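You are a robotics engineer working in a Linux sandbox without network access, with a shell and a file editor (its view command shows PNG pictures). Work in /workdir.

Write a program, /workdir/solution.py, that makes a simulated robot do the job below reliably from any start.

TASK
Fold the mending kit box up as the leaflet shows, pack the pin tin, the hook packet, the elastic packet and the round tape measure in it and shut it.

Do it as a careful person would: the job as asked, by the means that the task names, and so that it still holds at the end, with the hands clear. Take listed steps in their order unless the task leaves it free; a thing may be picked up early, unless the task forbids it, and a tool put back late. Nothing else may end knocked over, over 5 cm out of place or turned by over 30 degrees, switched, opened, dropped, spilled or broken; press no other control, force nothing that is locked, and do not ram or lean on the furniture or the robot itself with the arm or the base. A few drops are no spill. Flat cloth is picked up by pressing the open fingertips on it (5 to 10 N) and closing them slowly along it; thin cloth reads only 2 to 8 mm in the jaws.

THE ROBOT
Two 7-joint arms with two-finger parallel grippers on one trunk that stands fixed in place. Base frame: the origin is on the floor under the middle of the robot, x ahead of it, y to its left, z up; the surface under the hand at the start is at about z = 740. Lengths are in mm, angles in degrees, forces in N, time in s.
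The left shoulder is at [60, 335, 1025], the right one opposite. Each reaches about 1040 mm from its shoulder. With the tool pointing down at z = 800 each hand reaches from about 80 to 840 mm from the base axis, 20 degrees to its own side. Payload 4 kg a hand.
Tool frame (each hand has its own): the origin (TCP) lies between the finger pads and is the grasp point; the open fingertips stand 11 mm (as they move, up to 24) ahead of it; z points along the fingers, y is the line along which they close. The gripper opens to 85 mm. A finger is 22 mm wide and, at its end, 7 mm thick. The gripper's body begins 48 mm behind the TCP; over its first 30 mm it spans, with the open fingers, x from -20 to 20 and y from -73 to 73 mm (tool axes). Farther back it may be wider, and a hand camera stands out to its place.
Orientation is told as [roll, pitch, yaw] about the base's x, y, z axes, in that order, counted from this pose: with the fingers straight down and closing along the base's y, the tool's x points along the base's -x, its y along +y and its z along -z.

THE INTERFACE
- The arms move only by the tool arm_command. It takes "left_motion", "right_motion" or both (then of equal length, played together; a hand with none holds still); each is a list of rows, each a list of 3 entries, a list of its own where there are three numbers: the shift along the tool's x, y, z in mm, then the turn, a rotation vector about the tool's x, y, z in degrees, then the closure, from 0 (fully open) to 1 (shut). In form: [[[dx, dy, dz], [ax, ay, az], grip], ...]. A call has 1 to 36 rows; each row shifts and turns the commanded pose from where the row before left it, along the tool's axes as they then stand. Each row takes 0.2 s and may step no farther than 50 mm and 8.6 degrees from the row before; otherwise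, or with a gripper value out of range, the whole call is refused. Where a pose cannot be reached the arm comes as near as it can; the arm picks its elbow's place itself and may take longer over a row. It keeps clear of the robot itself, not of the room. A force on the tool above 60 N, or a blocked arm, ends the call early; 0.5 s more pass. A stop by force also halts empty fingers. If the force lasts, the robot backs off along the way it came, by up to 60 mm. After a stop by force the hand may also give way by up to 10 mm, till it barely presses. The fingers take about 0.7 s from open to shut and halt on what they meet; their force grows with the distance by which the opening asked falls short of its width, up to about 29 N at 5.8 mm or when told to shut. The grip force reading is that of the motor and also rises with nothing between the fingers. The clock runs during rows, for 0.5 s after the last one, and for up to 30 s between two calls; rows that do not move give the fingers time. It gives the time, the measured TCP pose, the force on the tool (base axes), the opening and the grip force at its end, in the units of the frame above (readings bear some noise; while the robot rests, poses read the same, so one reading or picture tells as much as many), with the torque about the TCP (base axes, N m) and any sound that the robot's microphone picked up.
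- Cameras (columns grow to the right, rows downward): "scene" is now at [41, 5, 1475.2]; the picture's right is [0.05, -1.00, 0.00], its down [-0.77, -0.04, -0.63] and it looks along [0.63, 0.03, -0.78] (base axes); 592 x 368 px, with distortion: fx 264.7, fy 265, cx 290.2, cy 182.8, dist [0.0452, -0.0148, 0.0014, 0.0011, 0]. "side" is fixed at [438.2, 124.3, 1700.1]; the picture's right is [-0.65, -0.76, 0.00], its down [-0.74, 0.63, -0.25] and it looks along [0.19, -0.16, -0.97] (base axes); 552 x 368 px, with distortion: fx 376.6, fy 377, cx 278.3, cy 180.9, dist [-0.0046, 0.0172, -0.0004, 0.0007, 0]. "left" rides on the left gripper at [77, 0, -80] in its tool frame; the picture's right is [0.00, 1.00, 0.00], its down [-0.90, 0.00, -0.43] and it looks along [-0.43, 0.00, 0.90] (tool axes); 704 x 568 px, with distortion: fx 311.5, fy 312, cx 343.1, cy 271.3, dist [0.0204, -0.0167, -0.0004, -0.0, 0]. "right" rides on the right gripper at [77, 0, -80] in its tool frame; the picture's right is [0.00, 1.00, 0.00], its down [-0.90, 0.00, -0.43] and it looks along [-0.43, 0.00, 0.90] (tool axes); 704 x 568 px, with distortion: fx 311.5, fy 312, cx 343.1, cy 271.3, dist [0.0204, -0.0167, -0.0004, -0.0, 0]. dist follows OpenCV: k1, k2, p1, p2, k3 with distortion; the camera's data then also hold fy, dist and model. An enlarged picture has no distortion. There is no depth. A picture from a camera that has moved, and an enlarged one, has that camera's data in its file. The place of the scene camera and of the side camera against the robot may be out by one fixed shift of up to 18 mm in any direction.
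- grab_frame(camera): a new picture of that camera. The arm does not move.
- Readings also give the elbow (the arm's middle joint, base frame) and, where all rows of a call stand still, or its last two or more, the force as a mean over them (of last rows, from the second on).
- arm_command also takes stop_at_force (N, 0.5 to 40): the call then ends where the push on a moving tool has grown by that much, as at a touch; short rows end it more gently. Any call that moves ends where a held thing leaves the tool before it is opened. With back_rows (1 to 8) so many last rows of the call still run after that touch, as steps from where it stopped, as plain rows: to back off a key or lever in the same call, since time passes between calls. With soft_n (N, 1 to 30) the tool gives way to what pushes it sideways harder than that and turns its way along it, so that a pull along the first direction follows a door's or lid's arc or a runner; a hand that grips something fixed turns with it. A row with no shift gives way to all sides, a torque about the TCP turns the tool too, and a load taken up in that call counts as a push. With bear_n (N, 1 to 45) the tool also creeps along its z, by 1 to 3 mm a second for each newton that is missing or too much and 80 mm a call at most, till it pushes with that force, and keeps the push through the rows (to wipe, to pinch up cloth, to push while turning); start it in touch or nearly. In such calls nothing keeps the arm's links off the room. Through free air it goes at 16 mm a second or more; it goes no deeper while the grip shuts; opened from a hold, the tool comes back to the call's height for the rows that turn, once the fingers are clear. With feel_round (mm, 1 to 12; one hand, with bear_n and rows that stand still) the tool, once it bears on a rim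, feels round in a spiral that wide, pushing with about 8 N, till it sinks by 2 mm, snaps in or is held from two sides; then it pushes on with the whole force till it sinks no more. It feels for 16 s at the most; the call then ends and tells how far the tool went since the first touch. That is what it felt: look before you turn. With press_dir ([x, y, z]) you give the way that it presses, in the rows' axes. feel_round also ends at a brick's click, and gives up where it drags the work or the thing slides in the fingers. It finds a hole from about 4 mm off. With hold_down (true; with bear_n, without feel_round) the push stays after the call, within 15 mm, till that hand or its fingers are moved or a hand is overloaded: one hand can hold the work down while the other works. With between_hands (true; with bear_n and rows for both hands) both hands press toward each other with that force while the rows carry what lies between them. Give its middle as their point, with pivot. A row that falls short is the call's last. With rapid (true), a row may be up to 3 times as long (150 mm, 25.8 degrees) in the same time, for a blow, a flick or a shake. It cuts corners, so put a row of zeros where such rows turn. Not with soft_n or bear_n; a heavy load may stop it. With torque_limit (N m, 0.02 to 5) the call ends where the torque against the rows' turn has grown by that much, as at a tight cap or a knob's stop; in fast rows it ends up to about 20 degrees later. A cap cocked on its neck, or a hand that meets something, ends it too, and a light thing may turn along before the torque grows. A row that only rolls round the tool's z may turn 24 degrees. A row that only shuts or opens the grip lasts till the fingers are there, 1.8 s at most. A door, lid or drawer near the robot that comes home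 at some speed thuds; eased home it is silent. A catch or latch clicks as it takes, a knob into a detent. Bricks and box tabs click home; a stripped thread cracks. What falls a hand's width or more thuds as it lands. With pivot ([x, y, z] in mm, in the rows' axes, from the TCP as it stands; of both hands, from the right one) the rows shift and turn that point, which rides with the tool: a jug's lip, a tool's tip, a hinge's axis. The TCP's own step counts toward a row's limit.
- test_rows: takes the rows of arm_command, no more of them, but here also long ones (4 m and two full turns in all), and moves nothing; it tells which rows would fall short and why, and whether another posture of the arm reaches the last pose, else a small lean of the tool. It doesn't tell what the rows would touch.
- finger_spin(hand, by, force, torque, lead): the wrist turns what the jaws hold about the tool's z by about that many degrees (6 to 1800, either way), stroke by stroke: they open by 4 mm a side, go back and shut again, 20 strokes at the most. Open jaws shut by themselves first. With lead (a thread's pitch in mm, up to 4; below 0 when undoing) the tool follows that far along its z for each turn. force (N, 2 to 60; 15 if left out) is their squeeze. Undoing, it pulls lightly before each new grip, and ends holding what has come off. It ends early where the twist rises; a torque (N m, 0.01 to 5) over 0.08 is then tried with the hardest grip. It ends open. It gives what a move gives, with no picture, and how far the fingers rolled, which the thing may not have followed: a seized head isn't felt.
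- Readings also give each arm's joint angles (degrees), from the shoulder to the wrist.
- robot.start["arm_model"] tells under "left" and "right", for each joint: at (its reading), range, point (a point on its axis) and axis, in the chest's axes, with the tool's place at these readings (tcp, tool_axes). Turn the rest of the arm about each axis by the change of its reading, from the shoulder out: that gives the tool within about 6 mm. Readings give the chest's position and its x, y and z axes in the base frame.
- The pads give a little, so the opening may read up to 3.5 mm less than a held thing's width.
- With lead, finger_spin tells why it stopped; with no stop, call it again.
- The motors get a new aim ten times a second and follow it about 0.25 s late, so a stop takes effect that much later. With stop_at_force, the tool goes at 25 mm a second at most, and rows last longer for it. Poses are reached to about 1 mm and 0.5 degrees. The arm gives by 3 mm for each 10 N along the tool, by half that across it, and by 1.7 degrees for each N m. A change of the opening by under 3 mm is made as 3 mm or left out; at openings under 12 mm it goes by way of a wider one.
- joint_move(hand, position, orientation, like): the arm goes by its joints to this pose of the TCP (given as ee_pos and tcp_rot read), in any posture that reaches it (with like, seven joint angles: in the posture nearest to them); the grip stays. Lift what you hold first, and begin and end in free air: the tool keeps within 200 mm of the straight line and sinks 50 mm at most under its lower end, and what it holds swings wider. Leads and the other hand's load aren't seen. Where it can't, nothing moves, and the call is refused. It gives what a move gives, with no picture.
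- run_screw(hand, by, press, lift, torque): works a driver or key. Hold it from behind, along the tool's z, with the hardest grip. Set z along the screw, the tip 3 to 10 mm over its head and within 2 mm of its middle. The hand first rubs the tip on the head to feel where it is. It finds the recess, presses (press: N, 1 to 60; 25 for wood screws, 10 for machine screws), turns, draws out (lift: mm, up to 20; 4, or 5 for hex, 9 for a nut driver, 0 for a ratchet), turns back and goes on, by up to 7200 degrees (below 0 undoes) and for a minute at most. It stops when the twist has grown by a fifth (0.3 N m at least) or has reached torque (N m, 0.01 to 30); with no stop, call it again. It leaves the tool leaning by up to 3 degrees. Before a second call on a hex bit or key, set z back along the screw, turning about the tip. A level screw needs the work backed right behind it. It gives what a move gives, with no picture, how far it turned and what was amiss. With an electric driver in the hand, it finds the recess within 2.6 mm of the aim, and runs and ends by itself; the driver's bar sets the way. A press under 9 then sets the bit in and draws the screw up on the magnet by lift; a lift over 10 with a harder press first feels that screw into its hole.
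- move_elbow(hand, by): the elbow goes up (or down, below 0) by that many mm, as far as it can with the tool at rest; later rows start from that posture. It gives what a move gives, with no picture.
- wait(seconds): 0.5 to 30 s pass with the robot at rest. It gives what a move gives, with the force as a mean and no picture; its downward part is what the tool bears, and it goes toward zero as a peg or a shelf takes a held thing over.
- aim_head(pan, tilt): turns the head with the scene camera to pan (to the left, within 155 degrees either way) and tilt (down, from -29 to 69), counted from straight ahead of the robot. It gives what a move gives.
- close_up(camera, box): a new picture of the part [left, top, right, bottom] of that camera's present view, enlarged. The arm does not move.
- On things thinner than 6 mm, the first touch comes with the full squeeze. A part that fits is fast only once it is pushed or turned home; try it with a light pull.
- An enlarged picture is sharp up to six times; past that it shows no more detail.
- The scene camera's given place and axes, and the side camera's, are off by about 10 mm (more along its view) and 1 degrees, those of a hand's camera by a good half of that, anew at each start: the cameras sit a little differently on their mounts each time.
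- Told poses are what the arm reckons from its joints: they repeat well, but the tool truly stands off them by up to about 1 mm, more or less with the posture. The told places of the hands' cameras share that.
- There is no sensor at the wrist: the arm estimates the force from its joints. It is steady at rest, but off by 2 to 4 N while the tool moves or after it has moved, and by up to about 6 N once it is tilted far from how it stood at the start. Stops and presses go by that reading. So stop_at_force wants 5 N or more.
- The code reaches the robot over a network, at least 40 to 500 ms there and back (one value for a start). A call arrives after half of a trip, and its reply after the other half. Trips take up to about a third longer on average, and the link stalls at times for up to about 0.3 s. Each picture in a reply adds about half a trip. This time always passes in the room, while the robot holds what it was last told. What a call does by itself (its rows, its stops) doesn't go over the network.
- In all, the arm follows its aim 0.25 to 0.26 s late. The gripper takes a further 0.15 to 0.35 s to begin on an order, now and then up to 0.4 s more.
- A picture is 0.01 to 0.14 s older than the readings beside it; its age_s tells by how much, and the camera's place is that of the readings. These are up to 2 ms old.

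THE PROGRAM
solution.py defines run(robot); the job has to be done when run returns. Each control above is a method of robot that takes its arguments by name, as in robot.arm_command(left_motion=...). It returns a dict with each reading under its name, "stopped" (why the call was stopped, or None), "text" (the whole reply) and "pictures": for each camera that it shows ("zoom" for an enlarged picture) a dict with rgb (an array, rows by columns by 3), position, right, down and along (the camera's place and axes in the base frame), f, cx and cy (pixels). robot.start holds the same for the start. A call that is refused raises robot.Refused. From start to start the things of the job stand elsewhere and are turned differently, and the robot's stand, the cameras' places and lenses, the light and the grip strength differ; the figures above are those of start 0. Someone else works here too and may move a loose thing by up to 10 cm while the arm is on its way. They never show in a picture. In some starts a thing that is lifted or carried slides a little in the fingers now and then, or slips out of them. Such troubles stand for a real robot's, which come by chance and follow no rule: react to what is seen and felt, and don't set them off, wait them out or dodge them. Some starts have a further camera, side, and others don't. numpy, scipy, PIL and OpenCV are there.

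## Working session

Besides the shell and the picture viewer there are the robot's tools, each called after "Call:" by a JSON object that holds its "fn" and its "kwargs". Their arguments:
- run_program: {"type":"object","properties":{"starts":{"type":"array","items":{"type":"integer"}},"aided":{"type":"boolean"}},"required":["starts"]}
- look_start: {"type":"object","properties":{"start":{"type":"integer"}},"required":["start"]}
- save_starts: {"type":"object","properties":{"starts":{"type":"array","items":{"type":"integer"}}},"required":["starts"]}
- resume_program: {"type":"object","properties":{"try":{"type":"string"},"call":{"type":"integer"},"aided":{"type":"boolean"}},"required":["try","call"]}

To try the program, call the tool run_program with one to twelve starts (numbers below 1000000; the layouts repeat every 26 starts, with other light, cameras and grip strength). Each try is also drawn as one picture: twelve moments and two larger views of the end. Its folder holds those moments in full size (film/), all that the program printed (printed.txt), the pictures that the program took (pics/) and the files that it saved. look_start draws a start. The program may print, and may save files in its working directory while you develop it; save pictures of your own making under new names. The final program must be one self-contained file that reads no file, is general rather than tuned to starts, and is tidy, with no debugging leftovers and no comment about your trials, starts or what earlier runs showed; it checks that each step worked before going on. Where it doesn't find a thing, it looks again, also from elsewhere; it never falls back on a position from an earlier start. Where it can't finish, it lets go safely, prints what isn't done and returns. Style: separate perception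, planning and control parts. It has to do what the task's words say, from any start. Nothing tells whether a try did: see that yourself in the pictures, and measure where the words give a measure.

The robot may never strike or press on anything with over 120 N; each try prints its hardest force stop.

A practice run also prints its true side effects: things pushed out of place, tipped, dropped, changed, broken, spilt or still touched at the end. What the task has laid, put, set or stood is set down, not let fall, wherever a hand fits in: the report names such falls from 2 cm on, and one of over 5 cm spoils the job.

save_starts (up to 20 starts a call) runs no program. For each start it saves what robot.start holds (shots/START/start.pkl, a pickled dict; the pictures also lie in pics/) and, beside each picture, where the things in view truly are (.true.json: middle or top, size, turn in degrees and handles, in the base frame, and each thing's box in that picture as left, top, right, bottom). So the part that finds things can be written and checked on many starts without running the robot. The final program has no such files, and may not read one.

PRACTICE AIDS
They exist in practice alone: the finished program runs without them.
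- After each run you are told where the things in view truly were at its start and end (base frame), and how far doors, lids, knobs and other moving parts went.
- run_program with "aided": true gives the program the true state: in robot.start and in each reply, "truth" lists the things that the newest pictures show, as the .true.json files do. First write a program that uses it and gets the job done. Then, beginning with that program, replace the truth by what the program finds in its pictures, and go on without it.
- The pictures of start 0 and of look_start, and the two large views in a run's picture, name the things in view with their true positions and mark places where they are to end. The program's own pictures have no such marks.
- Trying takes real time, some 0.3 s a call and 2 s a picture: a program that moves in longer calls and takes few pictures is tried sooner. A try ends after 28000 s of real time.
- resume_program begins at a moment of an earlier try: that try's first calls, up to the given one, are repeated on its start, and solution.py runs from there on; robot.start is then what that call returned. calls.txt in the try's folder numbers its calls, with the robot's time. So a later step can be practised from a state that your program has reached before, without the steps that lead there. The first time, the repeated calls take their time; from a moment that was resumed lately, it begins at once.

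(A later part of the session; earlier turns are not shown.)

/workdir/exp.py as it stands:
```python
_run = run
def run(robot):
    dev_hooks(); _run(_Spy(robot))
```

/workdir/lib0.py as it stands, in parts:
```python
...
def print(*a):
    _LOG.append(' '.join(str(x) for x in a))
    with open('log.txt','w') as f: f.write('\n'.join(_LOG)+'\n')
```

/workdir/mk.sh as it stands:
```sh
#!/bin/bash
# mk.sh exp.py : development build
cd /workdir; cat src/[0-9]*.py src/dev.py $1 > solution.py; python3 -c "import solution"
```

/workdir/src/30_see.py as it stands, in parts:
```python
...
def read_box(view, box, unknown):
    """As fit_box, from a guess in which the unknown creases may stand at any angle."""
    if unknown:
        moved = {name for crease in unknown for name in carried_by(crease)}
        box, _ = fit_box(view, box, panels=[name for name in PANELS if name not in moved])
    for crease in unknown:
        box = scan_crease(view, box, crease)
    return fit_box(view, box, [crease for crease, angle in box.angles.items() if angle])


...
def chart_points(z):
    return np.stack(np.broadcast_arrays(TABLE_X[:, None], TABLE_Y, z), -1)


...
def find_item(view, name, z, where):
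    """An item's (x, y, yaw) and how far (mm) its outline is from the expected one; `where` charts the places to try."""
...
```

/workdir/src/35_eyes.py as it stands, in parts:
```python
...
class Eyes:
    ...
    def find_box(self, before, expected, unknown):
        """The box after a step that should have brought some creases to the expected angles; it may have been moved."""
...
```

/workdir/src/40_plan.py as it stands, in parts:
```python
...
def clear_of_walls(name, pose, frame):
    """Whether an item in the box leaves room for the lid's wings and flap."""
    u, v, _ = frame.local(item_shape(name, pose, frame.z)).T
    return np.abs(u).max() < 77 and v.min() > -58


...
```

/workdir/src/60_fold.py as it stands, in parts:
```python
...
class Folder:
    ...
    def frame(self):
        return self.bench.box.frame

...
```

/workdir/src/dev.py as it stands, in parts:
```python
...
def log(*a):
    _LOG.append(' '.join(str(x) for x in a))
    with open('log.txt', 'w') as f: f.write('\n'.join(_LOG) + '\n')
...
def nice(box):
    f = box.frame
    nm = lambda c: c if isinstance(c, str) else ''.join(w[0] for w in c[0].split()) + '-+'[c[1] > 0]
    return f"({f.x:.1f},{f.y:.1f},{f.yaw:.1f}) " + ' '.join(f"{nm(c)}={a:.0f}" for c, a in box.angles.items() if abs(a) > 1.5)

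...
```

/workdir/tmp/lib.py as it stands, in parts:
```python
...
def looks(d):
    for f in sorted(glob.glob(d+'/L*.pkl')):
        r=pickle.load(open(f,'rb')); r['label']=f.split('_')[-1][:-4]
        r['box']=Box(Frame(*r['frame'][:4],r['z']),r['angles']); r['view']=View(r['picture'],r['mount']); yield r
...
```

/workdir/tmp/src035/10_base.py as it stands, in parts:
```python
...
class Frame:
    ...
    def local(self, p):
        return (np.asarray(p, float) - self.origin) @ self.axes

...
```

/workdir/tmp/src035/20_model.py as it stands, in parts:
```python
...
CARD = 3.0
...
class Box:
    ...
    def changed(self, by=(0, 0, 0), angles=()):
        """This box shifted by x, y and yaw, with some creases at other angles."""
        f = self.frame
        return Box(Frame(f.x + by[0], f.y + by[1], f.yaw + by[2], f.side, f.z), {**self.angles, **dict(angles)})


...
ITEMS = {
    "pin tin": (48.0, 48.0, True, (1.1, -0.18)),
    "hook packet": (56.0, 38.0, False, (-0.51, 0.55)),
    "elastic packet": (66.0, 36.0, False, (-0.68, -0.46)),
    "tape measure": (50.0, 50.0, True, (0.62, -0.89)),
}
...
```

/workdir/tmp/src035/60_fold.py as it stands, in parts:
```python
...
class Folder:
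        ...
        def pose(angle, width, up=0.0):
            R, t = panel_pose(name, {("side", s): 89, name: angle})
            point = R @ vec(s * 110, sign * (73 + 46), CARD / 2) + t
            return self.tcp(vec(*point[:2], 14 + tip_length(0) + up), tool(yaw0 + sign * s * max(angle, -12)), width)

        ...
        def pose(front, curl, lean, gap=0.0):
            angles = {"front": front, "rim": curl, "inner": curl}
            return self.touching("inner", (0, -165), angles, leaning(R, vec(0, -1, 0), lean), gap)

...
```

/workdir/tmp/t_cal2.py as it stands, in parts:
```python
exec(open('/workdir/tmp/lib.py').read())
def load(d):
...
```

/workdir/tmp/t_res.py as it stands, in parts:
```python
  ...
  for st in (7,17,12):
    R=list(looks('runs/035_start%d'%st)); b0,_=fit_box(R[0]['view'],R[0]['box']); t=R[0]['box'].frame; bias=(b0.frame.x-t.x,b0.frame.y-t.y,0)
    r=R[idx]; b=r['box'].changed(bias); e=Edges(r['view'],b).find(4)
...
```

```bash
cd /workdir && sed -i 's/{"back": 88, "lid": 90, "flap": 85}, {"lid": 74}, "the lid.s flap does not go in")/{"back": 88, "lid": 90, "flap": 85}, {"back": 76, "lid": 74},\n                    "the lid'"'"'s flap does not go in")/' src/60_fold.py && grep -n -A1 'self.tuck_lid' src/60_fold.py && cat > tmp/t_pk.py <<'E'
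exec(open('/workdir/tmp/lib.py').read()); exec(open('/workdir/src/40_plan.py').read())
class E(Eyes):
    def __init__(s,v): s.v=v
    def zoom(s,*a): return s.v
for st in (7,17,12):
    R=list(looks('runs/035_start%d'%st))
    for i in (16,18,20):
        r=R[i]; f=r['box'].frame; out=[]
        for n in ITEMS:
            u,v,_=np.moveaxis(f.local(chart_points(f.z)),-1,0)
            p,m=find_item(r['view'],n,f.z+CARD,(np.abs(u)<84)&(np.abs(v)<72))
            out.append(None if p is None else (f.local((*p[:2],0))[:2].round().tolist(),round(float(m),1),bool(clear_of_walls(n,p,f))))
        print(st,i,out)
    before=R[20]['box'].changed(angles={'lid':2})
    for i in (20,21):
        print('   ',nice(E(R[i]['view']).find_box(before,{"back":88,"lid":90,"flap":85},['back','lid'])))
    # displaced box
    for by in ((60,70,0),(0,-90,0),(-30,20,15)):
        b=E(R[9]['view']).find_box(R[9]['box'].changed(by),{},[]); print('    moved',b and (b.frame.origin-R[9]['box'].frame.origin).round(1))
E
python3 tmp/t_pk.py
```

```text
298:        self.repeat(HANDS, self.tuck_lid, {"back": 88, "lid": 90, "flap": 85}, {"back": 76, "lid": 74},
299-                    "the lid's flap does not go in")
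7 16 [None, None, None, None]
7 18 [([-33.0, 36.0], 0.3, True), ([-35.0, -29.0], 3.5, True), None, None]
7 20 [([-33.0, 36.0], 0.3, True), ([-34.0, -29.0], 3.3, True), ([40.0, -29.0], 0.6, True), ([36.0, 38.0], 0.2, True)]
    (548.5,38.8,2.1) inner=87 flap=53 rim=88 front=89 fe+=90 fe-=90 w-=91 w+=93 s+=91 back=36 be-=85 s-=90 be+=88
    (548.5,44.7,2.1) inner=87 flap=85 rim=88 front=89 lid=90 fe+=98 fe-=98 w-=92 w+=92 s+=91 back=87 be-=85 s-=90 be+=89
    moved [ 0.6 -0.9  0. ]
    moved [ 0.6 -0.9  0. ]
    moved [ 0.6 -0.9  0. ]
17 16 [None, None, None, None]
17 18 [([-34.0, 37.0], 0.2, True), ([-38.0, -27.0], 4.2, True), None, None]
17 20 [([-34.0, 38.0], 0.2, True), ([-36.0, -26.0], 3.9, True), ([36.0, -27.0], 3.6, True), ([33.0, 37.0], 0.4, True)]
    (573.6,-39.4,0.9) flap=56 inner=87 rim=87 front=91 fe+=90 fe-=90 w-=90 w+=95 s+=92 back=37 be-=87 s-=89 be+=86
    (573.9,-46.6,0.9) flap=85 inner=87 rim=87 front=89 lid=90 fe+=90 fe-=90 w-=92 w+=93 s+=92 back=88 be-=85 s-=89 be+=88
    moved [-0.8  0.8  0. ]
    moved [-0.8  0.8  0. ]
    moved [-0.8  0.8  0. ]
12 16 [None, None, None, None]
12 18 [([-34.0, 36.0], 0.3, True), ([-39.0, -27.0], 3.5, True), None, None]
12 20 [([-34.0, 36.0], 0.3, True), ([-38.0, -27.0], 3.3, True), ([36.0, -28.0], 0.6, True), ([34.0, 36.0], 0.3, True)]
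    (528.9,-38.6,-0.1) inner=88 flap=55 rim=86 front=90 fe-=90 fe+=90 w+=94 w-=91 s-=90 back=37 be-=86 be+=87 s+=92
    (529.2,-46.0,-0.1) inner=88 flap=85 rim=87 front=90 lid=90 fe-=90 fe+=90 w+=92 w-=92 s-=90 back=87 be-=84 be+=88 s+=92
    moved [-0.4  2.1  0. ]
    moved [-0.4  2.1  0. ]
    moved [-0.4  2.1  0. ]
```

```bash
cd /workdir && python3 - <<'E'
s=open('src/30_see.py').read()
s=s.replace("""[crease for crease, angle in box.angles.items() if angle])""","""[c for c, angle in box.angles.items() if c in unknown or angle and c in ("floor", "back", "lid")])""")
open('src/30_see.py','w').write(s)
E
./mk.sh exp.py; python3 tmp/t_pk.py | grep -v moved | head -5; cat > lg.sh <<'E'
#!/bin/bash
# lg.sh RUN [pattern] : digest of all starts of a run
for d in /workdir/runs/$1_start*; do echo "== $(basename $d): $(tail -1 $d/printed.txt | cut -c1-200)"; grep -E "${2:-TROUB|heard|left the tool|out of reach|stopped|cal|bear|packed}" $d/log.txt | sed -E "s/; the commanded pose.*//; s/np.float64//g" | cut -c1-${3:-170}; done
E
```

```text
7 16 [None, None, None, None]
7 18 [([-33.0, 36.0], 0.3, True), ([-35.0, -29.0], 3.5, True), None, None]
7 20 [([-33.0, 36.0], 0.3, True), ([-34.0, -29.0], 3.3, True), ([40.0, -29.0], 0.6, True), ([36.0, 38.0], 0.2, True)]
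    (548.4,38.8,2.1) inner=87 flap=52 rim=93 front=89 fe+=90 fe-=90 w-=92 w+=92 s+=91 back=35 be-=86 s-=90 be+=89
    (548.3,45.4,2.1) inner=87 flap=85 rim=93 front=89 lid=90 fe+=90 fe-=90 w-=92 w+=92 s+=91 back=87 be-=86 s-=90 be+=89
```

Call:
{"fn": "run_program", "kwargs": {"starts": [0,2,9,12,15,16], "aided": true}}

```text
start 0: the program ran to its end; ended at 846 s after 388 calls; force stops 0; side effects: none; picture: runs/036_start0/film.png
truly, at the start (base frame, mm): mending kit box middle [584.0, -12.0, 741.0], turned 17.0 degrees; pin tin middle [550.0, -272.0, 749.0], turned 139.0 degrees; mending kit box inside top [583.0, -10.0, 743.0], turned 17.0 degrees; hook packet middle [702.0, -293.0, 749.0], turned -131.0 degrees; elastic packet middle [616.0, 345.0, 749.0], turned 161.0 degrees; round tape measure middle [753.0, 196.0, 749.0], turned -124.0 degrees; mending kit box lid middle [525.0, 177.0, 741.0], turned to -0.0 degrees (shut 90.0, open 0.0); mending kit box back wall middle [554.0, 85.0, 741.0], turned to -0.0 degrees (shut 90.0, open 0.0); mending kit box left lid wing middle [428.0, 150.0, 741.0], turned to 0.0 degrees (shut 90.0, open 0.0); mending kit box lid flap middle [498.0, 264.0, 741.0], turned to 0.0 degrees (shut 90.0, open 0.0); mending kit box right lid wing middle [621.0, 209.0, 741.0], turned to 0.0 degrees (shut 90.0, open 0.0); mending kit box left front ear middle [508.0, -143.0, 741.0], turned to -0.0 degrees (shut 90.0, open 0.0); mending kit box left back ear middle [448.0, 51.0, 741.0], turned to 0.0 degrees (shut 90.0, open 0.0); mending kit box right back ear middle [660.0, 117.0, 741.0], turned to 0.0 degrees (shut 90.0, open 0.0); mending kit box inner wall middle [630.0, -161.0, 741.0], turned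 to -0.0 degrees (shut 90.0, open 0.0); mending kit box wall top middle [622.0, -135.0, 741.0], turned to -0.0 degrees (shut 90.0, open 0.0)
truly, at the end (base frame, mm): mending kit box middle [549.0, -49.0, 741.0], turned 1.0 degrees; pin tin middle [512.0, -11.0, 752.0], turned 155.0 degrees; mending kit box inside top [548.0, -48.0, 743.0], turned 1.0 degrees; hook packet middle [511.0, -75.0, 752.0], turned -178.0 degrees; round tape measure middle [579.0, -12.0, 752.0], turned -137.0 degrees; mending kit box left front ear middle [493.0, -124.0, 766.0], turned to 89.6 degrees (shut 90.0, open 0.0); mending kit box wall top middle [550.0, -123.0, 790.0], turned to 92.8 degrees (shut 90.0, open 0.0); mending kit box front wall middle [550.0, -126.0, 766.0], turned to 89.4 degrees (shut 90.0, open 0.0)
truly, parts that move: mending kit box lid turns from 90 (shut) to 0 (open) degrees: -0 at the start, -0.5 to 95 on the way, 95 at the end; mending kit box back wall turns from 90 (shut) to 0 (open) degrees: -0 at the start, -0.9 to 90.5 on the way, 87.6 at the end; mending kit box left lid wing turns from 90 (shut) to 0 (open) degrees: 0 at the start, 0 to 157.6 on the way, 91.4 at the end; mending kit box lid flap turns from 90 (shut) to 0 (open) degrees: 0 at the start, 0 to 106 on the way, 84.6 at the end; mending kit box right lid wing turns from 90 (shut) to 0 (open) degrees: 0 at the start, 0 to 159.9 on the way, 92.5 at the end; mending kit box left front ear turns from 90 (shut) to 0 (open) degrees: -0 at the start, -77.2 to 153.7 on the way, 89.6 at the end; mending kit box left back ear turns from 90 (shut) to 0 (open) degrees: 0 at the start, -77.2 to 151 on the way, 89.4 at the end; mending kit box right back ear turns from 90 (shut) to 0 (open) degrees: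 0 at the start, -77.4 to 149.8 on the way, 89.4 at the end
The box is folded, packed and shut.

start 2: the program ran to its end; ended at 771 s after 376 calls; force stops 0; side effects: none; picture: runs/036_start2/film.png
truly, at the start (base frame, mm): mending kit box middle [486.0, 184.0, 741.0], turned -168.0 degrees; pin tin middle [477.0, -202.0, 749.0], turned 44.0 degrees; mending kit box inside top [486.0, 183.0, 743.0], turned -168.0 degrees; hook packet middle [391.0, -173.0, 749.0], turned 32.0 degrees; elastic packet middle [479.0, 552.0, 749.0], turned -17.0 degrees; round tape measure middle [509.0, 468.0, 749.0], turned -111.0 degrees; mending kit box right lid wing middle [427.0, -32.0, 741.0], turned to 0.0 degrees (shut 90.0, open 0.0); mending kit box inner wall middle [454.0, 338.0, 741.0], turned to 0.0 degrees (shut 90.0, open 0.0); mending kit box right back ear middle [397.0, 63.0, 741.0], turned to 0.0 degrees (shut 90.0, open 0.0); mending kit box wall top middle [460.0, 311.0, 741.0], turned to -0.0 degrees (shut 90.0, open 0.0); mending kit box lid middle [525.0, -9.0, 741.0], turned to 0.0 degrees (shut 90.0, open 0.0); mending kit box left front ear middle [574.0, 307.0, 741.0], turned to -0.0 degrees (shut 90.0, open 0.0); mending kit box front wall middle [465.0, 284.0, 741.0], turned to -0.0 degrees (shut 90.0, open 0.0); mending kit box back wall middle [506.0, 85.0, 741.0], turned to -0.0 degrees (shut 90.0, open 0.0); mending kit box lid flap middle [543.0, -99.0, 741.0], turned to 0.0 degrees (shut 90.0, open 0.0); mending kit box right side middle [377.0, 162.0, 741.0], turned to 0.0 degrees (shut 90.0, open 0.0)
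truly, at the end (base frame, mm): mending kit box middle [509.0, 55.0, 741.0], turned 179.0 degrees; pin tin middle [474.0, 16.0, 752.0], turned 58.0 degrees; mending kit box inside top [509.0, 54.0, 743.0], turned 179.0 degrees; hook packet middle [472.0, 80.0, 752.0], turned -1.0 degrees; elastic packet middle [546.0, 80.0, 752.0], turned -1.0 degrees; round tape measure middle [540.0, 18.0, 752.0], turned -128.0 degrees; mending kit box wall top middle [511.0, 129.0, 790.0], turned to 92.5 degrees (shut 90.0, open 0.0); mending kit box right front ear middle [453.0, 130.0, 766.0], turned to 89.6 degrees (shut 90.0, open 0.0); mending kit box front wall middle [511.0, 132.0, 766.0], turned to 89.4 degrees (shut 90.0, open 0.0); mending kit box inner wall middle [510.0, 125.0, 766.0], turned to 86.6 degrees (shut 90.0, open 0.0); mending kit box lid flap middle [510.0, 120.0, 764.0], turned to 84.6 degrees (shut 90.0, open 0.0)
truly, parts that move: mending kit box right lid wing turns from 90 (shut) to 0 (open) degrees: 0 at the start, 0 to 157.8 on the way, 91.5 at the end; mending kit box inner wall turns from 90 (shut) to 0 (open) degrees: 0 at the start, 0 to 109.4 on the way, 86.6 at the end; mending kit box right back ear turns from 90 (shut) to 0 (open) degrees: 0 at the start, -76.6 to 150.9 on the way, 89.4 at the end; mending kit box wall top turns from 90 (shut) to 0 (open) degrees: -0 at the start, -0.6 to 98.5 on the way, 92.5 at the end; mending kit box lid turns from 90 (shut) to 0 (open) degrees: 0 at the start, -0.5 to 95 on the way, 95 at the end; mending kit box left front ear turns from 90 (shut) to 0 (open) degrees: -0 at the start, -78 to 152.8 on the way, 89.6 at the end; mending kit box front wall turns from 90 (shut) to 0 (open) degrees: -0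 at the start, -0 to 90.5 on the way, 89.4 at the end; mending kit box back wall turns from 90 (shut) to 0 (open) degrees: -0 at the start, -1 to 90.5 on the way, 87.6 at the end
The box is folded, packed and shut.

start 9: the program ran to its end; ended at 948 s after 399 calls; force stops 0; side effects: none; picture: runs/036_start9/film.png
truly, at the start (base frame, mm): mending kit box middle [635.0, -80.0, 741.0], turned 8.0 degrees; pin tin middle [566.0, -427.0, 749.0], turned 24.0 degrees; mending kit box inside top [634.0, -79.0, 743.0], turned 8.0 degrees; hook packet middle [663.0, -427.0, 749.0], turned 63.0 degrees; elastic packet middle [637.0, 421.0, 749.0], turned 148.0 degrees; round tape measure middle [868.0, 250.0, 749.0], turned 24.0 degrees; mending kit box left lid wing middle [506.0, 103.0, 741.0], turned to 0.0 degrees (shut 90.0, open 0.0); mending kit box lid flap middle [593.0, 205.0, 741.0], turned to 0.0 degrees (shut 90.0, open 0.0); mending kit box lid middle [606.0, 115.0, 741.0], turned to 0.0 degrees (shut 90.0, open 0.0); mending kit box left back ear middle [510.0, 3.0, 741.0], turned to 0.0 degrees (shut 90.0, open 0.0); mending kit box back wall middle [620.0, 20.0, 741.0], turned to -0.0 degrees (shut 90.0, open 0.0); mending kit box right lid wing middle [705.0, 132.0, 741.0], turned to 0.0 degrees (shut 90.0, open 0.0); mending kit box left front ear middle [540.0, -198.0, 741.0], turned to -0.0 degrees (shut 90.0, open 0.0); mending kit box right back ear middle [730.0, 35.0, 741.0], turned to 0.0 degrees (shut 90.0, open 0.0); mending kit box left side middle [525.0, -97.0, 741.0], turned to 0.0 degrees (shut 90.0, open 0.0); mending kit box inner wall middle [657.0, -235.0, 741.0], turned to 0.0 degrees (shut 90.0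, open 0.0)
truly, at the end (base frame, mm): mending kit box middle [569.0, -59.0, 741.0], turned 1.0 degrees; pin tin middle [532.0, -20.0, 752.0], turned 41.0 degrees; mending kit box inside top [569.0, -57.0, 743.0], turned 1.0 degrees; hook packet middle [532.0, -84.0, 752.0], turned 2.0 degrees; elastic packet middle [606.0, -82.0, 752.0], turned -178.0 degrees; round tape measure middle [599.0, -22.0, 752.0], turned 11.0 degrees; mending kit box left front ear middle [514.0, -134.0, 766.0], turned to 89.6 degrees (shut 90.0, open 0.0); mending kit box wall top middle [571.0, -133.0, 790.0], turned to 93.0 degrees (shut 90.0, open 0.0); mending kit box front wall middle [571.0, -136.0, 766.0], turned to 89.4 degrees (shut 90.0, open 0.0)
truly, parts that move: mending kit box left lid wing turns from 90 (shut) to 0 (open) degrees: 0 at the start, 0 to 157.2 on the way, 91.7 at the end; mending kit box lid flap turns from 90 (shut) to 0 (open) degrees: 0 at the start, 0 to 108.7 on the way, 84.6 at the end; mending kit box lid turns from 90 (shut) to 0 (open) degrees: 0 at the start, -0.5 to 95 on the way, 95 at the end; mending kit box left back ear turns from 90 (shut) to 0 (open) degrees: 0 at the start, -76.9 to 151.1 on the way, 89.4 at the end; mending kit box back wall turns from 90 (shut) to 0 (open) degrees: -0 at the start, -1.1 to 90.5 on the way, 87.6 at the end; mending kit box right lid wing turns from 90 (shut) to 0 (open) degrees: 0 at the start, 0 to 160.7 on the way, 93.5 at the end; mending kit box left front ear turns from 90 (shut) to 0 (open) degrees: -0 at the start, -76.9 to 154.6 on the way, 89.6 at the end; mending kit box right back ear turns from 90 (shut) to 0 (open) degrees: 0 at the start, -77.7 to 149.5 on the way, 89.4 at the end
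The box is folded, packed and shut.

start 12: the program ran to its end; ended at 832 s after 408 calls; force stops 0; side effects: none; picture: runs/036_start12/film.png
truly, at the start (base frame, mm): mending kit box middle [604.0, 60.0, 741.0], turned 10.0 degrees; pin tin middle [401.0, -24.0, 749.0], turned 120.0 degrees; mending kit box inside top [604.0, 62.0, 743.0], turned 10.0 degrees; hook packet middle [705.0, -347.0, 749.0], turned -35.0 degrees; elastic packet middle [386.0, 276.0, 749.0], turned 62.0 degrees; round tape measure middle [415.0, 483.0, 749.0], turned 124.0 degrees; mending kit box lid flap middle [552.0, 344.0, 741.0], turned to 0.0 degrees (shut 90.0, open 0.0); mending kit box lid middle [568.0, 254.0, 741.0], turned to 0.0 degrees (shut 90.0, open 0.0); mending kit box left lid wing middle [469.0, 239.0, 741.0], turned to 0.0 degrees (shut 90.0, open 0.0); mending kit box left front ear middle [513.0, -60.0, 741.0], turned to -0.0 degrees (shut 90.0, open 0.0); mending kit box left side middle [495.0, 40.0, 741.0], turned to 0.0 degrees (shut 90.0, open 0.0); mending kit box right lid wing middle [667.0, 276.0, 741.0], turned to 0.0 degrees (shut 90.0, open 0.0); mending kit box back wall middle [586.0, 160.0, 741.0], turned to -0.0 degrees (shut 90.0, open 0.0); mending kit box left back ear middle [477.0, 139.0, 741.0], turned to 0.0 degrees (shut 90.0, open 0.0); mending kit box front wall middle [622.0, -39.0, 741.0], turned to -0.0 degrees (shut 90.0, open 0.0); mending kit box wall top middle [627.0, -67.0, 741.0], turned to -0.0 degrees (shut 90.0, open 0.0)
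truly, at the end (base frame, mm): mending kit box middle [536.0, -110.0, 741.0], turned 4.0 degrees; pin tin middle [499.0, -74.0, 752.0], turned 139.0 degrees; mending kit box inside top [536.0, -108.0, 743.0], turned 4.0 degrees; hook packet middle [499.0, -135.0, 752.0], turned -175.0 degrees; elastic packet middle [576.0, -129.0, 752.0], turned -175.0 degrees; round tape measure middle [567.0, -68.0, 752.0], turned 113.0 degrees; mending kit box left front ear middle [485.0, -187.0, 766.0], turned to 89.6 degrees (shut 90.0, open 0.0); mending kit box wall top middle [542.0, -183.0, 790.0], turned to 92.5 degrees (shut 90.0, open 0.0); mending kit box front wall middle [542.0, -186.0, 766.0], turned to 89.4 degrees (shut 90.0, open 0.0); mending kit box inner wall middle [542.0, -179.0, 766.0], turned to 86.7 degrees (shut 90.0, open 0.0); mending kit box lid flap middle [542.0, -175.0, 764.0], turned to 84.6 degrees (shut 90.0, open 0.0); mending kit box right front ear middle [599.0, -179.0, 766.0], turned to 89.6 degrees (shut 90.0, open 0.0); mending kit box left side middle [450.0, -117.0, 766.0], turned to 90.3 degrees (shut 90.0, open 0.0); mending kit box left lid wing middle [454.0, -111.0, 768.0], turned to 90.4 degrees (shut 90.0, open 0.0); mending kit box lid middle [536.0, -103.0, 787.0], turned to 95.0 degrees (shut 90.0, open 0.0)
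truly, parts that move: mending kit box lid flap turns from 90 (shut) to 0 (open) degrees: 0 at the start, 0 to 116.5 on the way, 84.6 at the end; mending kit box lid turns from 90 (shut) to 0 (open) degrees: 0 at the start, -0.5 to 95 on the way, 95 at the end; mending kit box left lid wing turns from 90 (shut) to 0 (open) degrees: 0 at the start, 0 to 156.1 on the way, 90.4 at the end; mending kit box left front ear turns from 90 (shut) to 0 (open) degrees: -0 at the start, -77.3 to 153.5 on the way, 89.6 at the end; mending kit box left side turns from 90 (shut) to 0 (open) degrees: 0 at the start, 0 to 160.5 on the way, 90.3 at the end; mending kit box right lid wing turns from 90 (shut) to 0 (open) degrees: 0 at the start, 0 to 158.8 on the way, 91.6 at the end; mending kit box back wall turns from 90 (shut) to 0 (open) degrees: -0 at the start, -1.2 to 90.5 on the way, 87.6 at the end; mending kit box left back ear turns from 90 (shut) to 0 (open) degrees: 0 at the start, -77.2 to 150.6 on the way, 89.5 at the end
The box is folded, packed and shut.

start 15: the program ran to its end; ended at 892 s after 395 calls; force stops 0; side effects: none; picture: runs/036_start15/film.png
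truly, at the start (base frame, mm): mending kit box middle [627.0, -116.0, 741.0], turned 9.0 degrees; pin tin middle [834.0, -135.0, 749.0], turned -23.0 degrees; mending kit box inside top [626.0, -114.0, 743.0], turned 9.0 degrees; hook packet middle [616.0, -407.0, 749.0], turned 77.0 degrees; elastic packet middle [601.0, 437.0, 749.0], turned -30.0 degrees; round tape measure middle [631.0, 306.0, 749.0], turned -162.0 degrees; mending kit box left side middle [517.0, -134.0, 741.0], turned to 0.0 degrees (shut 90.0, open 0.0); mending kit box left front ear middle [534.0, -235.0, 741.0], turned to -0.0 degrees (shut 90.0, open 0.0); mending kit box lid flap middle [580.0, 169.0, 741.0], turned to 0.0 degrees (shut 90.0, open 0.0); mending kit box front wall middle [643.0, -216.0, 741.0], turned to -0.0 degrees (shut 90.0, open 0.0); mending kit box left lid wing middle [495.0, 66.0, 741.0], turned to 0.0 degrees (shut 90.0, open 0.0); mending kit box wall top middle [648.0, -243.0, 741.0], turned to -0.0 degrees (shut 90.0, open 0.0); mending kit box left back ear middle [501.0, -34.0, 741.0], turned to 0.0 degrees (shut 90.0, open 0.0); mending kit box lid middle [595.0, 79.0, 741.0], turned to 0.0 degrees (shut 90.0, open 0.0); mending kit box inner wall middle [652.0, -270.0, 741.0], turned to 0.0 degrees (shut 90.0, open 0.0); mending kit box back wall middle [610.0, -16.0, 741.0], turned to -0.0 degrees (shut 90.0, open 0.0)
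truly, at the end (base frame, mm): mending kit box middle [555.0, -61.0, 741.0], turned 1.0 degrees; pin tin middle [520.0, -25.0, 752.0], turned -7.0 degrees; mending kit box inside top [555.0, -60.0, 743.0], turned 1.0 degrees; hook packet middle [516.0, -86.0, 752.0], turned 1.0 degrees; elastic packet middle [592.0, -85.0, 752.0], turned 1.0 degrees; round tape measure middle [586.0, -24.0, 752.0], turned -175.0 degrees; mending kit box left front ear middle [499.0, -136.0, 766.0], turned to 89.6 degrees (shut 90.0, open 0.0); mending kit box wall top middle [556.0, -135.0, 790.0], turned to 92.5 degrees (shut 90.0, open 0.0); mending kit box front wall middle [556.0, -138.0, 766.0], turned to 89.4 degrees (shut 90.0, open 0.0); mending kit box inner wall middle [556.0, -131.0, 766.0], turned to 86.7 degrees (shut 90.0, open 0.0)
truly, parts that move: mending kit box left side turns from 90 (shut) to 0 (open) degrees: 0 at the start, 0 to 160.7 on the way, 89.8 at the end; mending kit box left front ear turns from 90 (shut) to 0 (open) degrees: -0 at the start, -77.6 to 153.1 on the way, 89.6 at the end; mending kit box lid flap turns from 90 (shut) to 0 (open) degrees: 0 at the start, 0 to 105.9 on the way, 84.6 at the end; mending kit box front wall turns from 90 (shut) to 0 (open) degrees: -0 at the start, -0 to 90.5 on the way, 89.4 at the end; mending kit box left lid wing turns from 90 (shut) to 0 (open) degrees: 0 at the start, 0 to 158.5 on the way, 92.4 at the end; mending kit box wall top turns from 90 (shut) to 0 (open) degrees: -0 at the start, -0.5 to 98.5 on the way, 92.5 at the end; mending kit box left back ear turns from 90 (shut) to 0 (open) degrees: 0 at the start, -77.5 to 151.3 on the way, 89.4 at the end; mending kit box lid turns from 90 (shut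) to 0 (open) degrees: 0 at the start, -0.5 to 95 on the way, 95 at the end
The box is folded, packed and shut.

start 16: the program ran to its end; ended at 918 s after 393 calls; force stops 0; side effects: none; picture: runs/036_start16/film.png
truly, at the start (base frame, mm): mending kit box middle [602.0, -92.0, 741.0], turned 11.0 degrees; pin tin middle [425.0, -279.0, 749.0], turned 60.0 degrees; mending kit box inside top [601.0, -90.0, 743.0], turned 11.0 degrees; hook packet middle [559.0, -412.0, 749.0], turned -43.0 degrees; elastic packet middle [561.0, 340.0, 749.0], turned 126.0 degrees; round tape measure middle [434.0, 266.0, 749.0], turned 175.0 degrees; mending kit box lid flap middle [547.0, 191.0, 741.0], turned to 0.0 degrees (shut 90.0, open 0.0); mending kit box lid middle [564.0, 102.0, 741.0], turned to 0.0 degrees (shut 90.0, open 0.0); mending kit box left lid wing middle [465.0, 86.0, 741.0], turned to 0.0 degrees (shut 90.0, open 0.0); mending kit box right lid wing middle [663.0, 124.0, 741.0], turned to 0.0 degrees (shut 90.0, open 0.0); mending kit box back wall middle [583.0, 7.0, 741.0], turned to -0.0 degrees (shut 90.0, open 0.0); mending kit box left front ear middle [512.0, -214.0, 741.0], turned to -0.0 degrees (shut 90.0, open 0.0); mending kit box left back ear middle [474.0, -14.0, 741.0], turned to 0.0 degrees (shut 90.0, open 0.0); mending kit box right back ear middle [692.0, 28.0, 741.0], turned to 0.0 degrees (shut 90.0, open 0.0); mending kit box inner wall middle [631.0, -246.0, 741.0], turned to 0.0 degrees (shut 90.0, open 0.0); mending kit box wall top middle [626.0, -219.0, 741.0], turned to -0.0 degrees (shut 90.0, open 0.0)
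truly, at the end (base frame, mm): mending kit box middle [541.0, -57.0, 741.0], turned 1.0 degrees; pin tin middle [504.0, -18.0, 752.0], turned 78.0 degrees; mending kit box inside top [541.0, -55.0, 743.0], turned 1.0 degrees; hook packet middle [504.0, -82.0, 752.0], turned -179.0 degrees; elastic packet middle [574.0, -81.0, 752.0], turned -179.0 degrees; round tape measure middle [572.0, -19.0, 752.0], turned 161.0 degrees; mending kit box left front ear middle [486.0, -131.0, 766.0], turned to 89.6 degrees (shut 90.0, open 0.0); mending kit box wall top middle [543.0, -130.0, 790.0], turned to 92.4 degrees (shut 90.0, open 0.0); mending kit box front wall middle [543.0, -133.0, 766.0], turned to 89.4 degrees (shut 90.0, open 0.0); mending kit box inner wall middle [543.0, -126.0, 766.0], turned to 86.8 degrees (shut 90.0, open 0.0); mending kit box lid flap middle [543.0, -122.0, 764.0], turned to 84.7 degrees (shut 90.0, open 0.0)
truly, parts that move: mending kit box lid flap turns from 90 (shut) to 0 (open) degrees: 0 at the start, 0 to 104.1 on the way, 84.7 at the end; mending kit box lid turns from 90 (shut) to 0 (open) degrees: 0 at the start, -0.5 to 95 on the way, 95 at the end; mending kit box left lid wing turns from 90 (shut) to 0 (open) degrees: 0 at the start, 0 to 157.9 on the way, 91.9 at the end; mending kit box right lid wing turns from 90 (shut) to 0 (open) degrees: 0 at the start, 0 to 159.4 on the way, 92.6 at the end; mending kit box back wall turns from 90 (shut) to 0 (open) degrees: -0 at the start, -1.1 to 90.5 on the way, 87.6 at the end; mending kit box left front ear turns from 90 (shut) to 0 (open) degrees: -0 at the start, -77.4 to 153.6 on the way, 89.6 at the end; mending kit box left back ear turns from 90 (shut) to 0 (open) degrees: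 0 at the start, -77.3 to 151.1 on the way, 89.4 at the end; mending kit box right back ear turns from 90 (shut) to 0 (open) degrees: 0 at the start, -77.5 to 149.9 on the way, 89.4 at the end
The box is folded, packed and shut.
```

```bash
cd /workdir
cat > final.sh <<'E'
#!/bin/bash
cd /workdir; cat src/[0-9]*.py > solution.py; python3 -c "import solution"
E
chmod +x final.sh; cp -r src tmp/src036; ./lg.sh 036 'TROUB|heard|left the tool|out of reach|stopped|cal|bearings' 150
```

```text
== 036_start0: The box is folded, packed and shut.
t16 r [609,-13,770] e[-0.3,-0.8,30.6] F[-1,0,2] w0 stopped in row 10 (right hand): the force on the tool changed by as much as was asked
   cal [266, 82, 105, 113, 130, 64, 78, 72, 101]
   bearings 740.3 442.0 856.0
t382 r [554,-106,789] e[3.8,-0.8,20.3] F[-2,-1,1] w38 stopped in row 15 (right hand): the held thing left the tool
t401 r [551,-116,815] e[0.5,1.4,13.9] F[-7,-1,27] w0  ['heard: click, click']
t808 r [551,-147,819] e[0.0,11.2,-3.0] F[0,1,-2] w0 stopped in row 4 (left hand): the held thing left the tool
== 036_start12: The box is folded, packed and shut.
t17 r [573,66,770] e[0.4,0.5,30.7] F[1,0,0] w0 stopped in row 10 (right hand): the force on the tool changed by as much as was asked
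   cal [286, 116, 114, 111, 186, 72, 72, 119, 151]
   bearings 740.4 342.0 796.0
t362 r [537,-108,815] e[-0.0,2.2,14.1] F[-4,-3,22] w0  ['heard: click, click']
t795 r [544,-206,819] e[-1.2,11.1,-2.8] F[0,2,-2] w0 stopped in row 4 (left hand): the held thing left the tool
== 036_start15: The box is folded, packed and shut.
t16 r [632,-131,769] e[-0.4,-0.3,30.3] F[-1,0,2] w0 stopped in row 10 (right hand): the force on the tool changed by as much as was asked
   cal [313, 135, 125, 147, 131, 102, 100, 122, 119]
   bearings 740.0 443.0 900.0
t409 r [557,-110,786] e[1.5,-0.4,17.8] F[-1,0,1] w38 stopped in row 15 (right hand): the held thing left the tool
t430 r [556,-121,815] e[0.4,1.2,14.5] F[-8,-2,25] w0  ['heard: click, click']
t851 r [557,-153,818] e[-0.2,10.5,-3.4] F[-1,1,1] w0 stopped in row 4 (left hand): the held thing left the tool
== 036_start16: The box is folded, packed and shut.
t18 r [617,-63,769] e[-0.1,-0.8,30.2] F[1,1,3] w0 stopped in row 10 (right hand): the force on the tool changed by as much as was asked
   cal [314, 96, 142, 134, 137, 120, 107, 107, 119]
   bearings 739.9 340.0 796.0
t421 r [537,-111,767] e[-1.8,2.5,-1.1] F[1,1,-1] w31 stopped in row 4 (right hand): the held thing left the tool
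t423 l [539,-13,768] e[7.8,-0.5,23.6] F[-1,0,3] w0 r [541,-113,768] e[1.9,0.9,0.2] F[0,1,-2] w31 stopped in row 1 (right hand): the held thing left th
t440 r [538,-121,815] e[-0.7,1.6,14.4] F[-9,-3,28] w0  ['heard: click, click']
t878 r [543,-152,818] e[0.5,13.6,-3.6] F[1,2,-2] w0 stopped in row 4 (left hand): the held thing left the tool
== 036_start2: The box is folded, packed and shut.
t25 l [490,170,770] e[-0.2,-0.3,30.6] F[2,0,0] w0 stopped in row 10 (left hand): the force on the tool changed by as much as was asked
   cal [288, 57, 76, 143, 151, 114, 126, 126, 162]
   bearings 740.2 342.0 724.0
t360 l [510,120,815] e[-0.3,-1.0,14.4] F[-6,3,27] w0  ['heard: click, click']
t736 l [510,154,819] e[-0.2,-10.2,-2.8] F[2,-2,-3] w0 stopped in row 4 (right hand): the held thing left the tool
== 036_start9: The box is folded, packed and shut.
t20 r [658,-83,769] e[0.4,0.3,29.8] F[-1,1,2] w0 stopped in row 12 (right hand): the force on the tool changed by as much as was asked
   cal [289, 102, 123, 99, 134, 66, 41, 85, 98]
   bearings 739.4 491.0 844.0
t376 r [573,-109,789] e[3.1,-1.3,21.2] F[1,1,1] w38 stopped in row 15 (right hand): the held thing left the tool
t396 r [570,-120,815] e[-0.2,0.4,14.8] F[-8,0,27] w0  ['heard: click, click']
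t750 l [729,170,802] e[76.9,200.5,-31.6] F[-1,1,1] w31 stopped in row 22 (left hand): the held thing left the tool
t906 r [570,-153,818] e[-0.9,12.9,-2.7] F[0,0,-1] w0 stopped in row 4 (left hand): the held thing left the tool
```

```bash
cd /workdir && cat > tmp/track.py <<'E'
import sys,re,glob
for d in sorted(glob.glob('/workdir/runs/%s_start*'%sys.argv[1])):
    L=open(d+'/log.txt').read().split('\n'); out=[]; errs=[]; last=None
    for i,l in enumerate(L):
        m=re.match(r'   LOOK \d+ \((.*?)\)',l)
        if m:
            p=[float(a) for a in m[1].split(',')]; nxt=next((x for x in L[i+1:i+4] if 'done:' in x or 'packed' in x),'')
            if last and (abs(p[0]-last[0])>3 or abs(p[1]-last[1])>3 or abs(p[2]-last[2])>1.5) and 's-=' in l: out.append('%s %s'%([round(a-b) for a,b in zip(p,last)],nxt.strip()[5:24] or '#%s'%l.split()[1]))
            last=p
        m=re.match(r'   ERR \[(.*?)\]',l)
        if m: errs.append([float(a) for a in m[1].split()])
    import numpy as np
    print(d[-8:],'median err',np.median(errs,axis=0).round(1) if errs else None,'|',' ; '.join(out))
E
python3 tmp/track.py 036
```

```text
6_start0 median err [-1.   1.4  0.1] | [0, -4, 0] d hook packet [-39. ; [-1, -4, 0]  the lid's flap doe
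_start12 median err [0.  2.8 0. ] | [0, -24, 0] #34 ; [0, -22, 0] #36 ; [3, -16, 1] #39 ; [0, -7, 1]  a back ear does no ; [0, -3, 0]  the lid's flap doe
_start15 median err [-0.2  0.2 -0.1] | [0, -11, 0]  the lid's flap doe
_start16 median err [-1.1 -0.9 -0.2] | [0, -3, 0] d hook packet [-38. ; [0, -5, 0]  the lid's flap doe
6_start2 median err [-0.5  0.   0. ] | [0, 3, 0] d hook packet [-38. ; [0, 4, 0]  the lid's flap doe
6_start9 median err [-1.4  0.7  0.1] | [-3, -1, -2]  a front ear does n ; [0, -4, 0] d hook packet [-39. ; [0, -6, 0]  the lid's flap doe
```

```bash
cd /workdir && wc -l src/* && cat mk.sh final.sh lg.sh
```

```text
  111 src/10_base.py
  134 src/20_model.py
  297 src/30_see.py
   64 src/35_eyes.py
  184 src/40_plan.py
  110 src/45_paths.py
  151 src/50_arms.py
  240 src/55_handle.py
  301 src/60_fold.py
   25 src/90_main.py
  111 src/dev.py
 1728 total
#!/bin/bash
# mk.sh exp.py : development build
cd /workdir; cat src/[0-9]*.py src/dev.py $1 > solution.py; python3 -c "import solution"
#!/bin/bash
cd /workdir; cat src/[0-9]*.py > solution.py; python3 -c "import solution"
#!/bin/bash
# lg.sh RUN [pattern] : digest of all starts of a run
for d in /workdir/runs/$1_start*; do echo "== $(basename $d): $(tail -1 $d/printed.txt | cut -c1-200)"; grep -E "${2:-TROUB|heard|left the tool|out of reach|stopped|cal|bear|packed}" $d/log.txt | sed -E "s/; the commanded pose.*//; s/np.float64//g" | cut -c1-${3:-170}; done
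```

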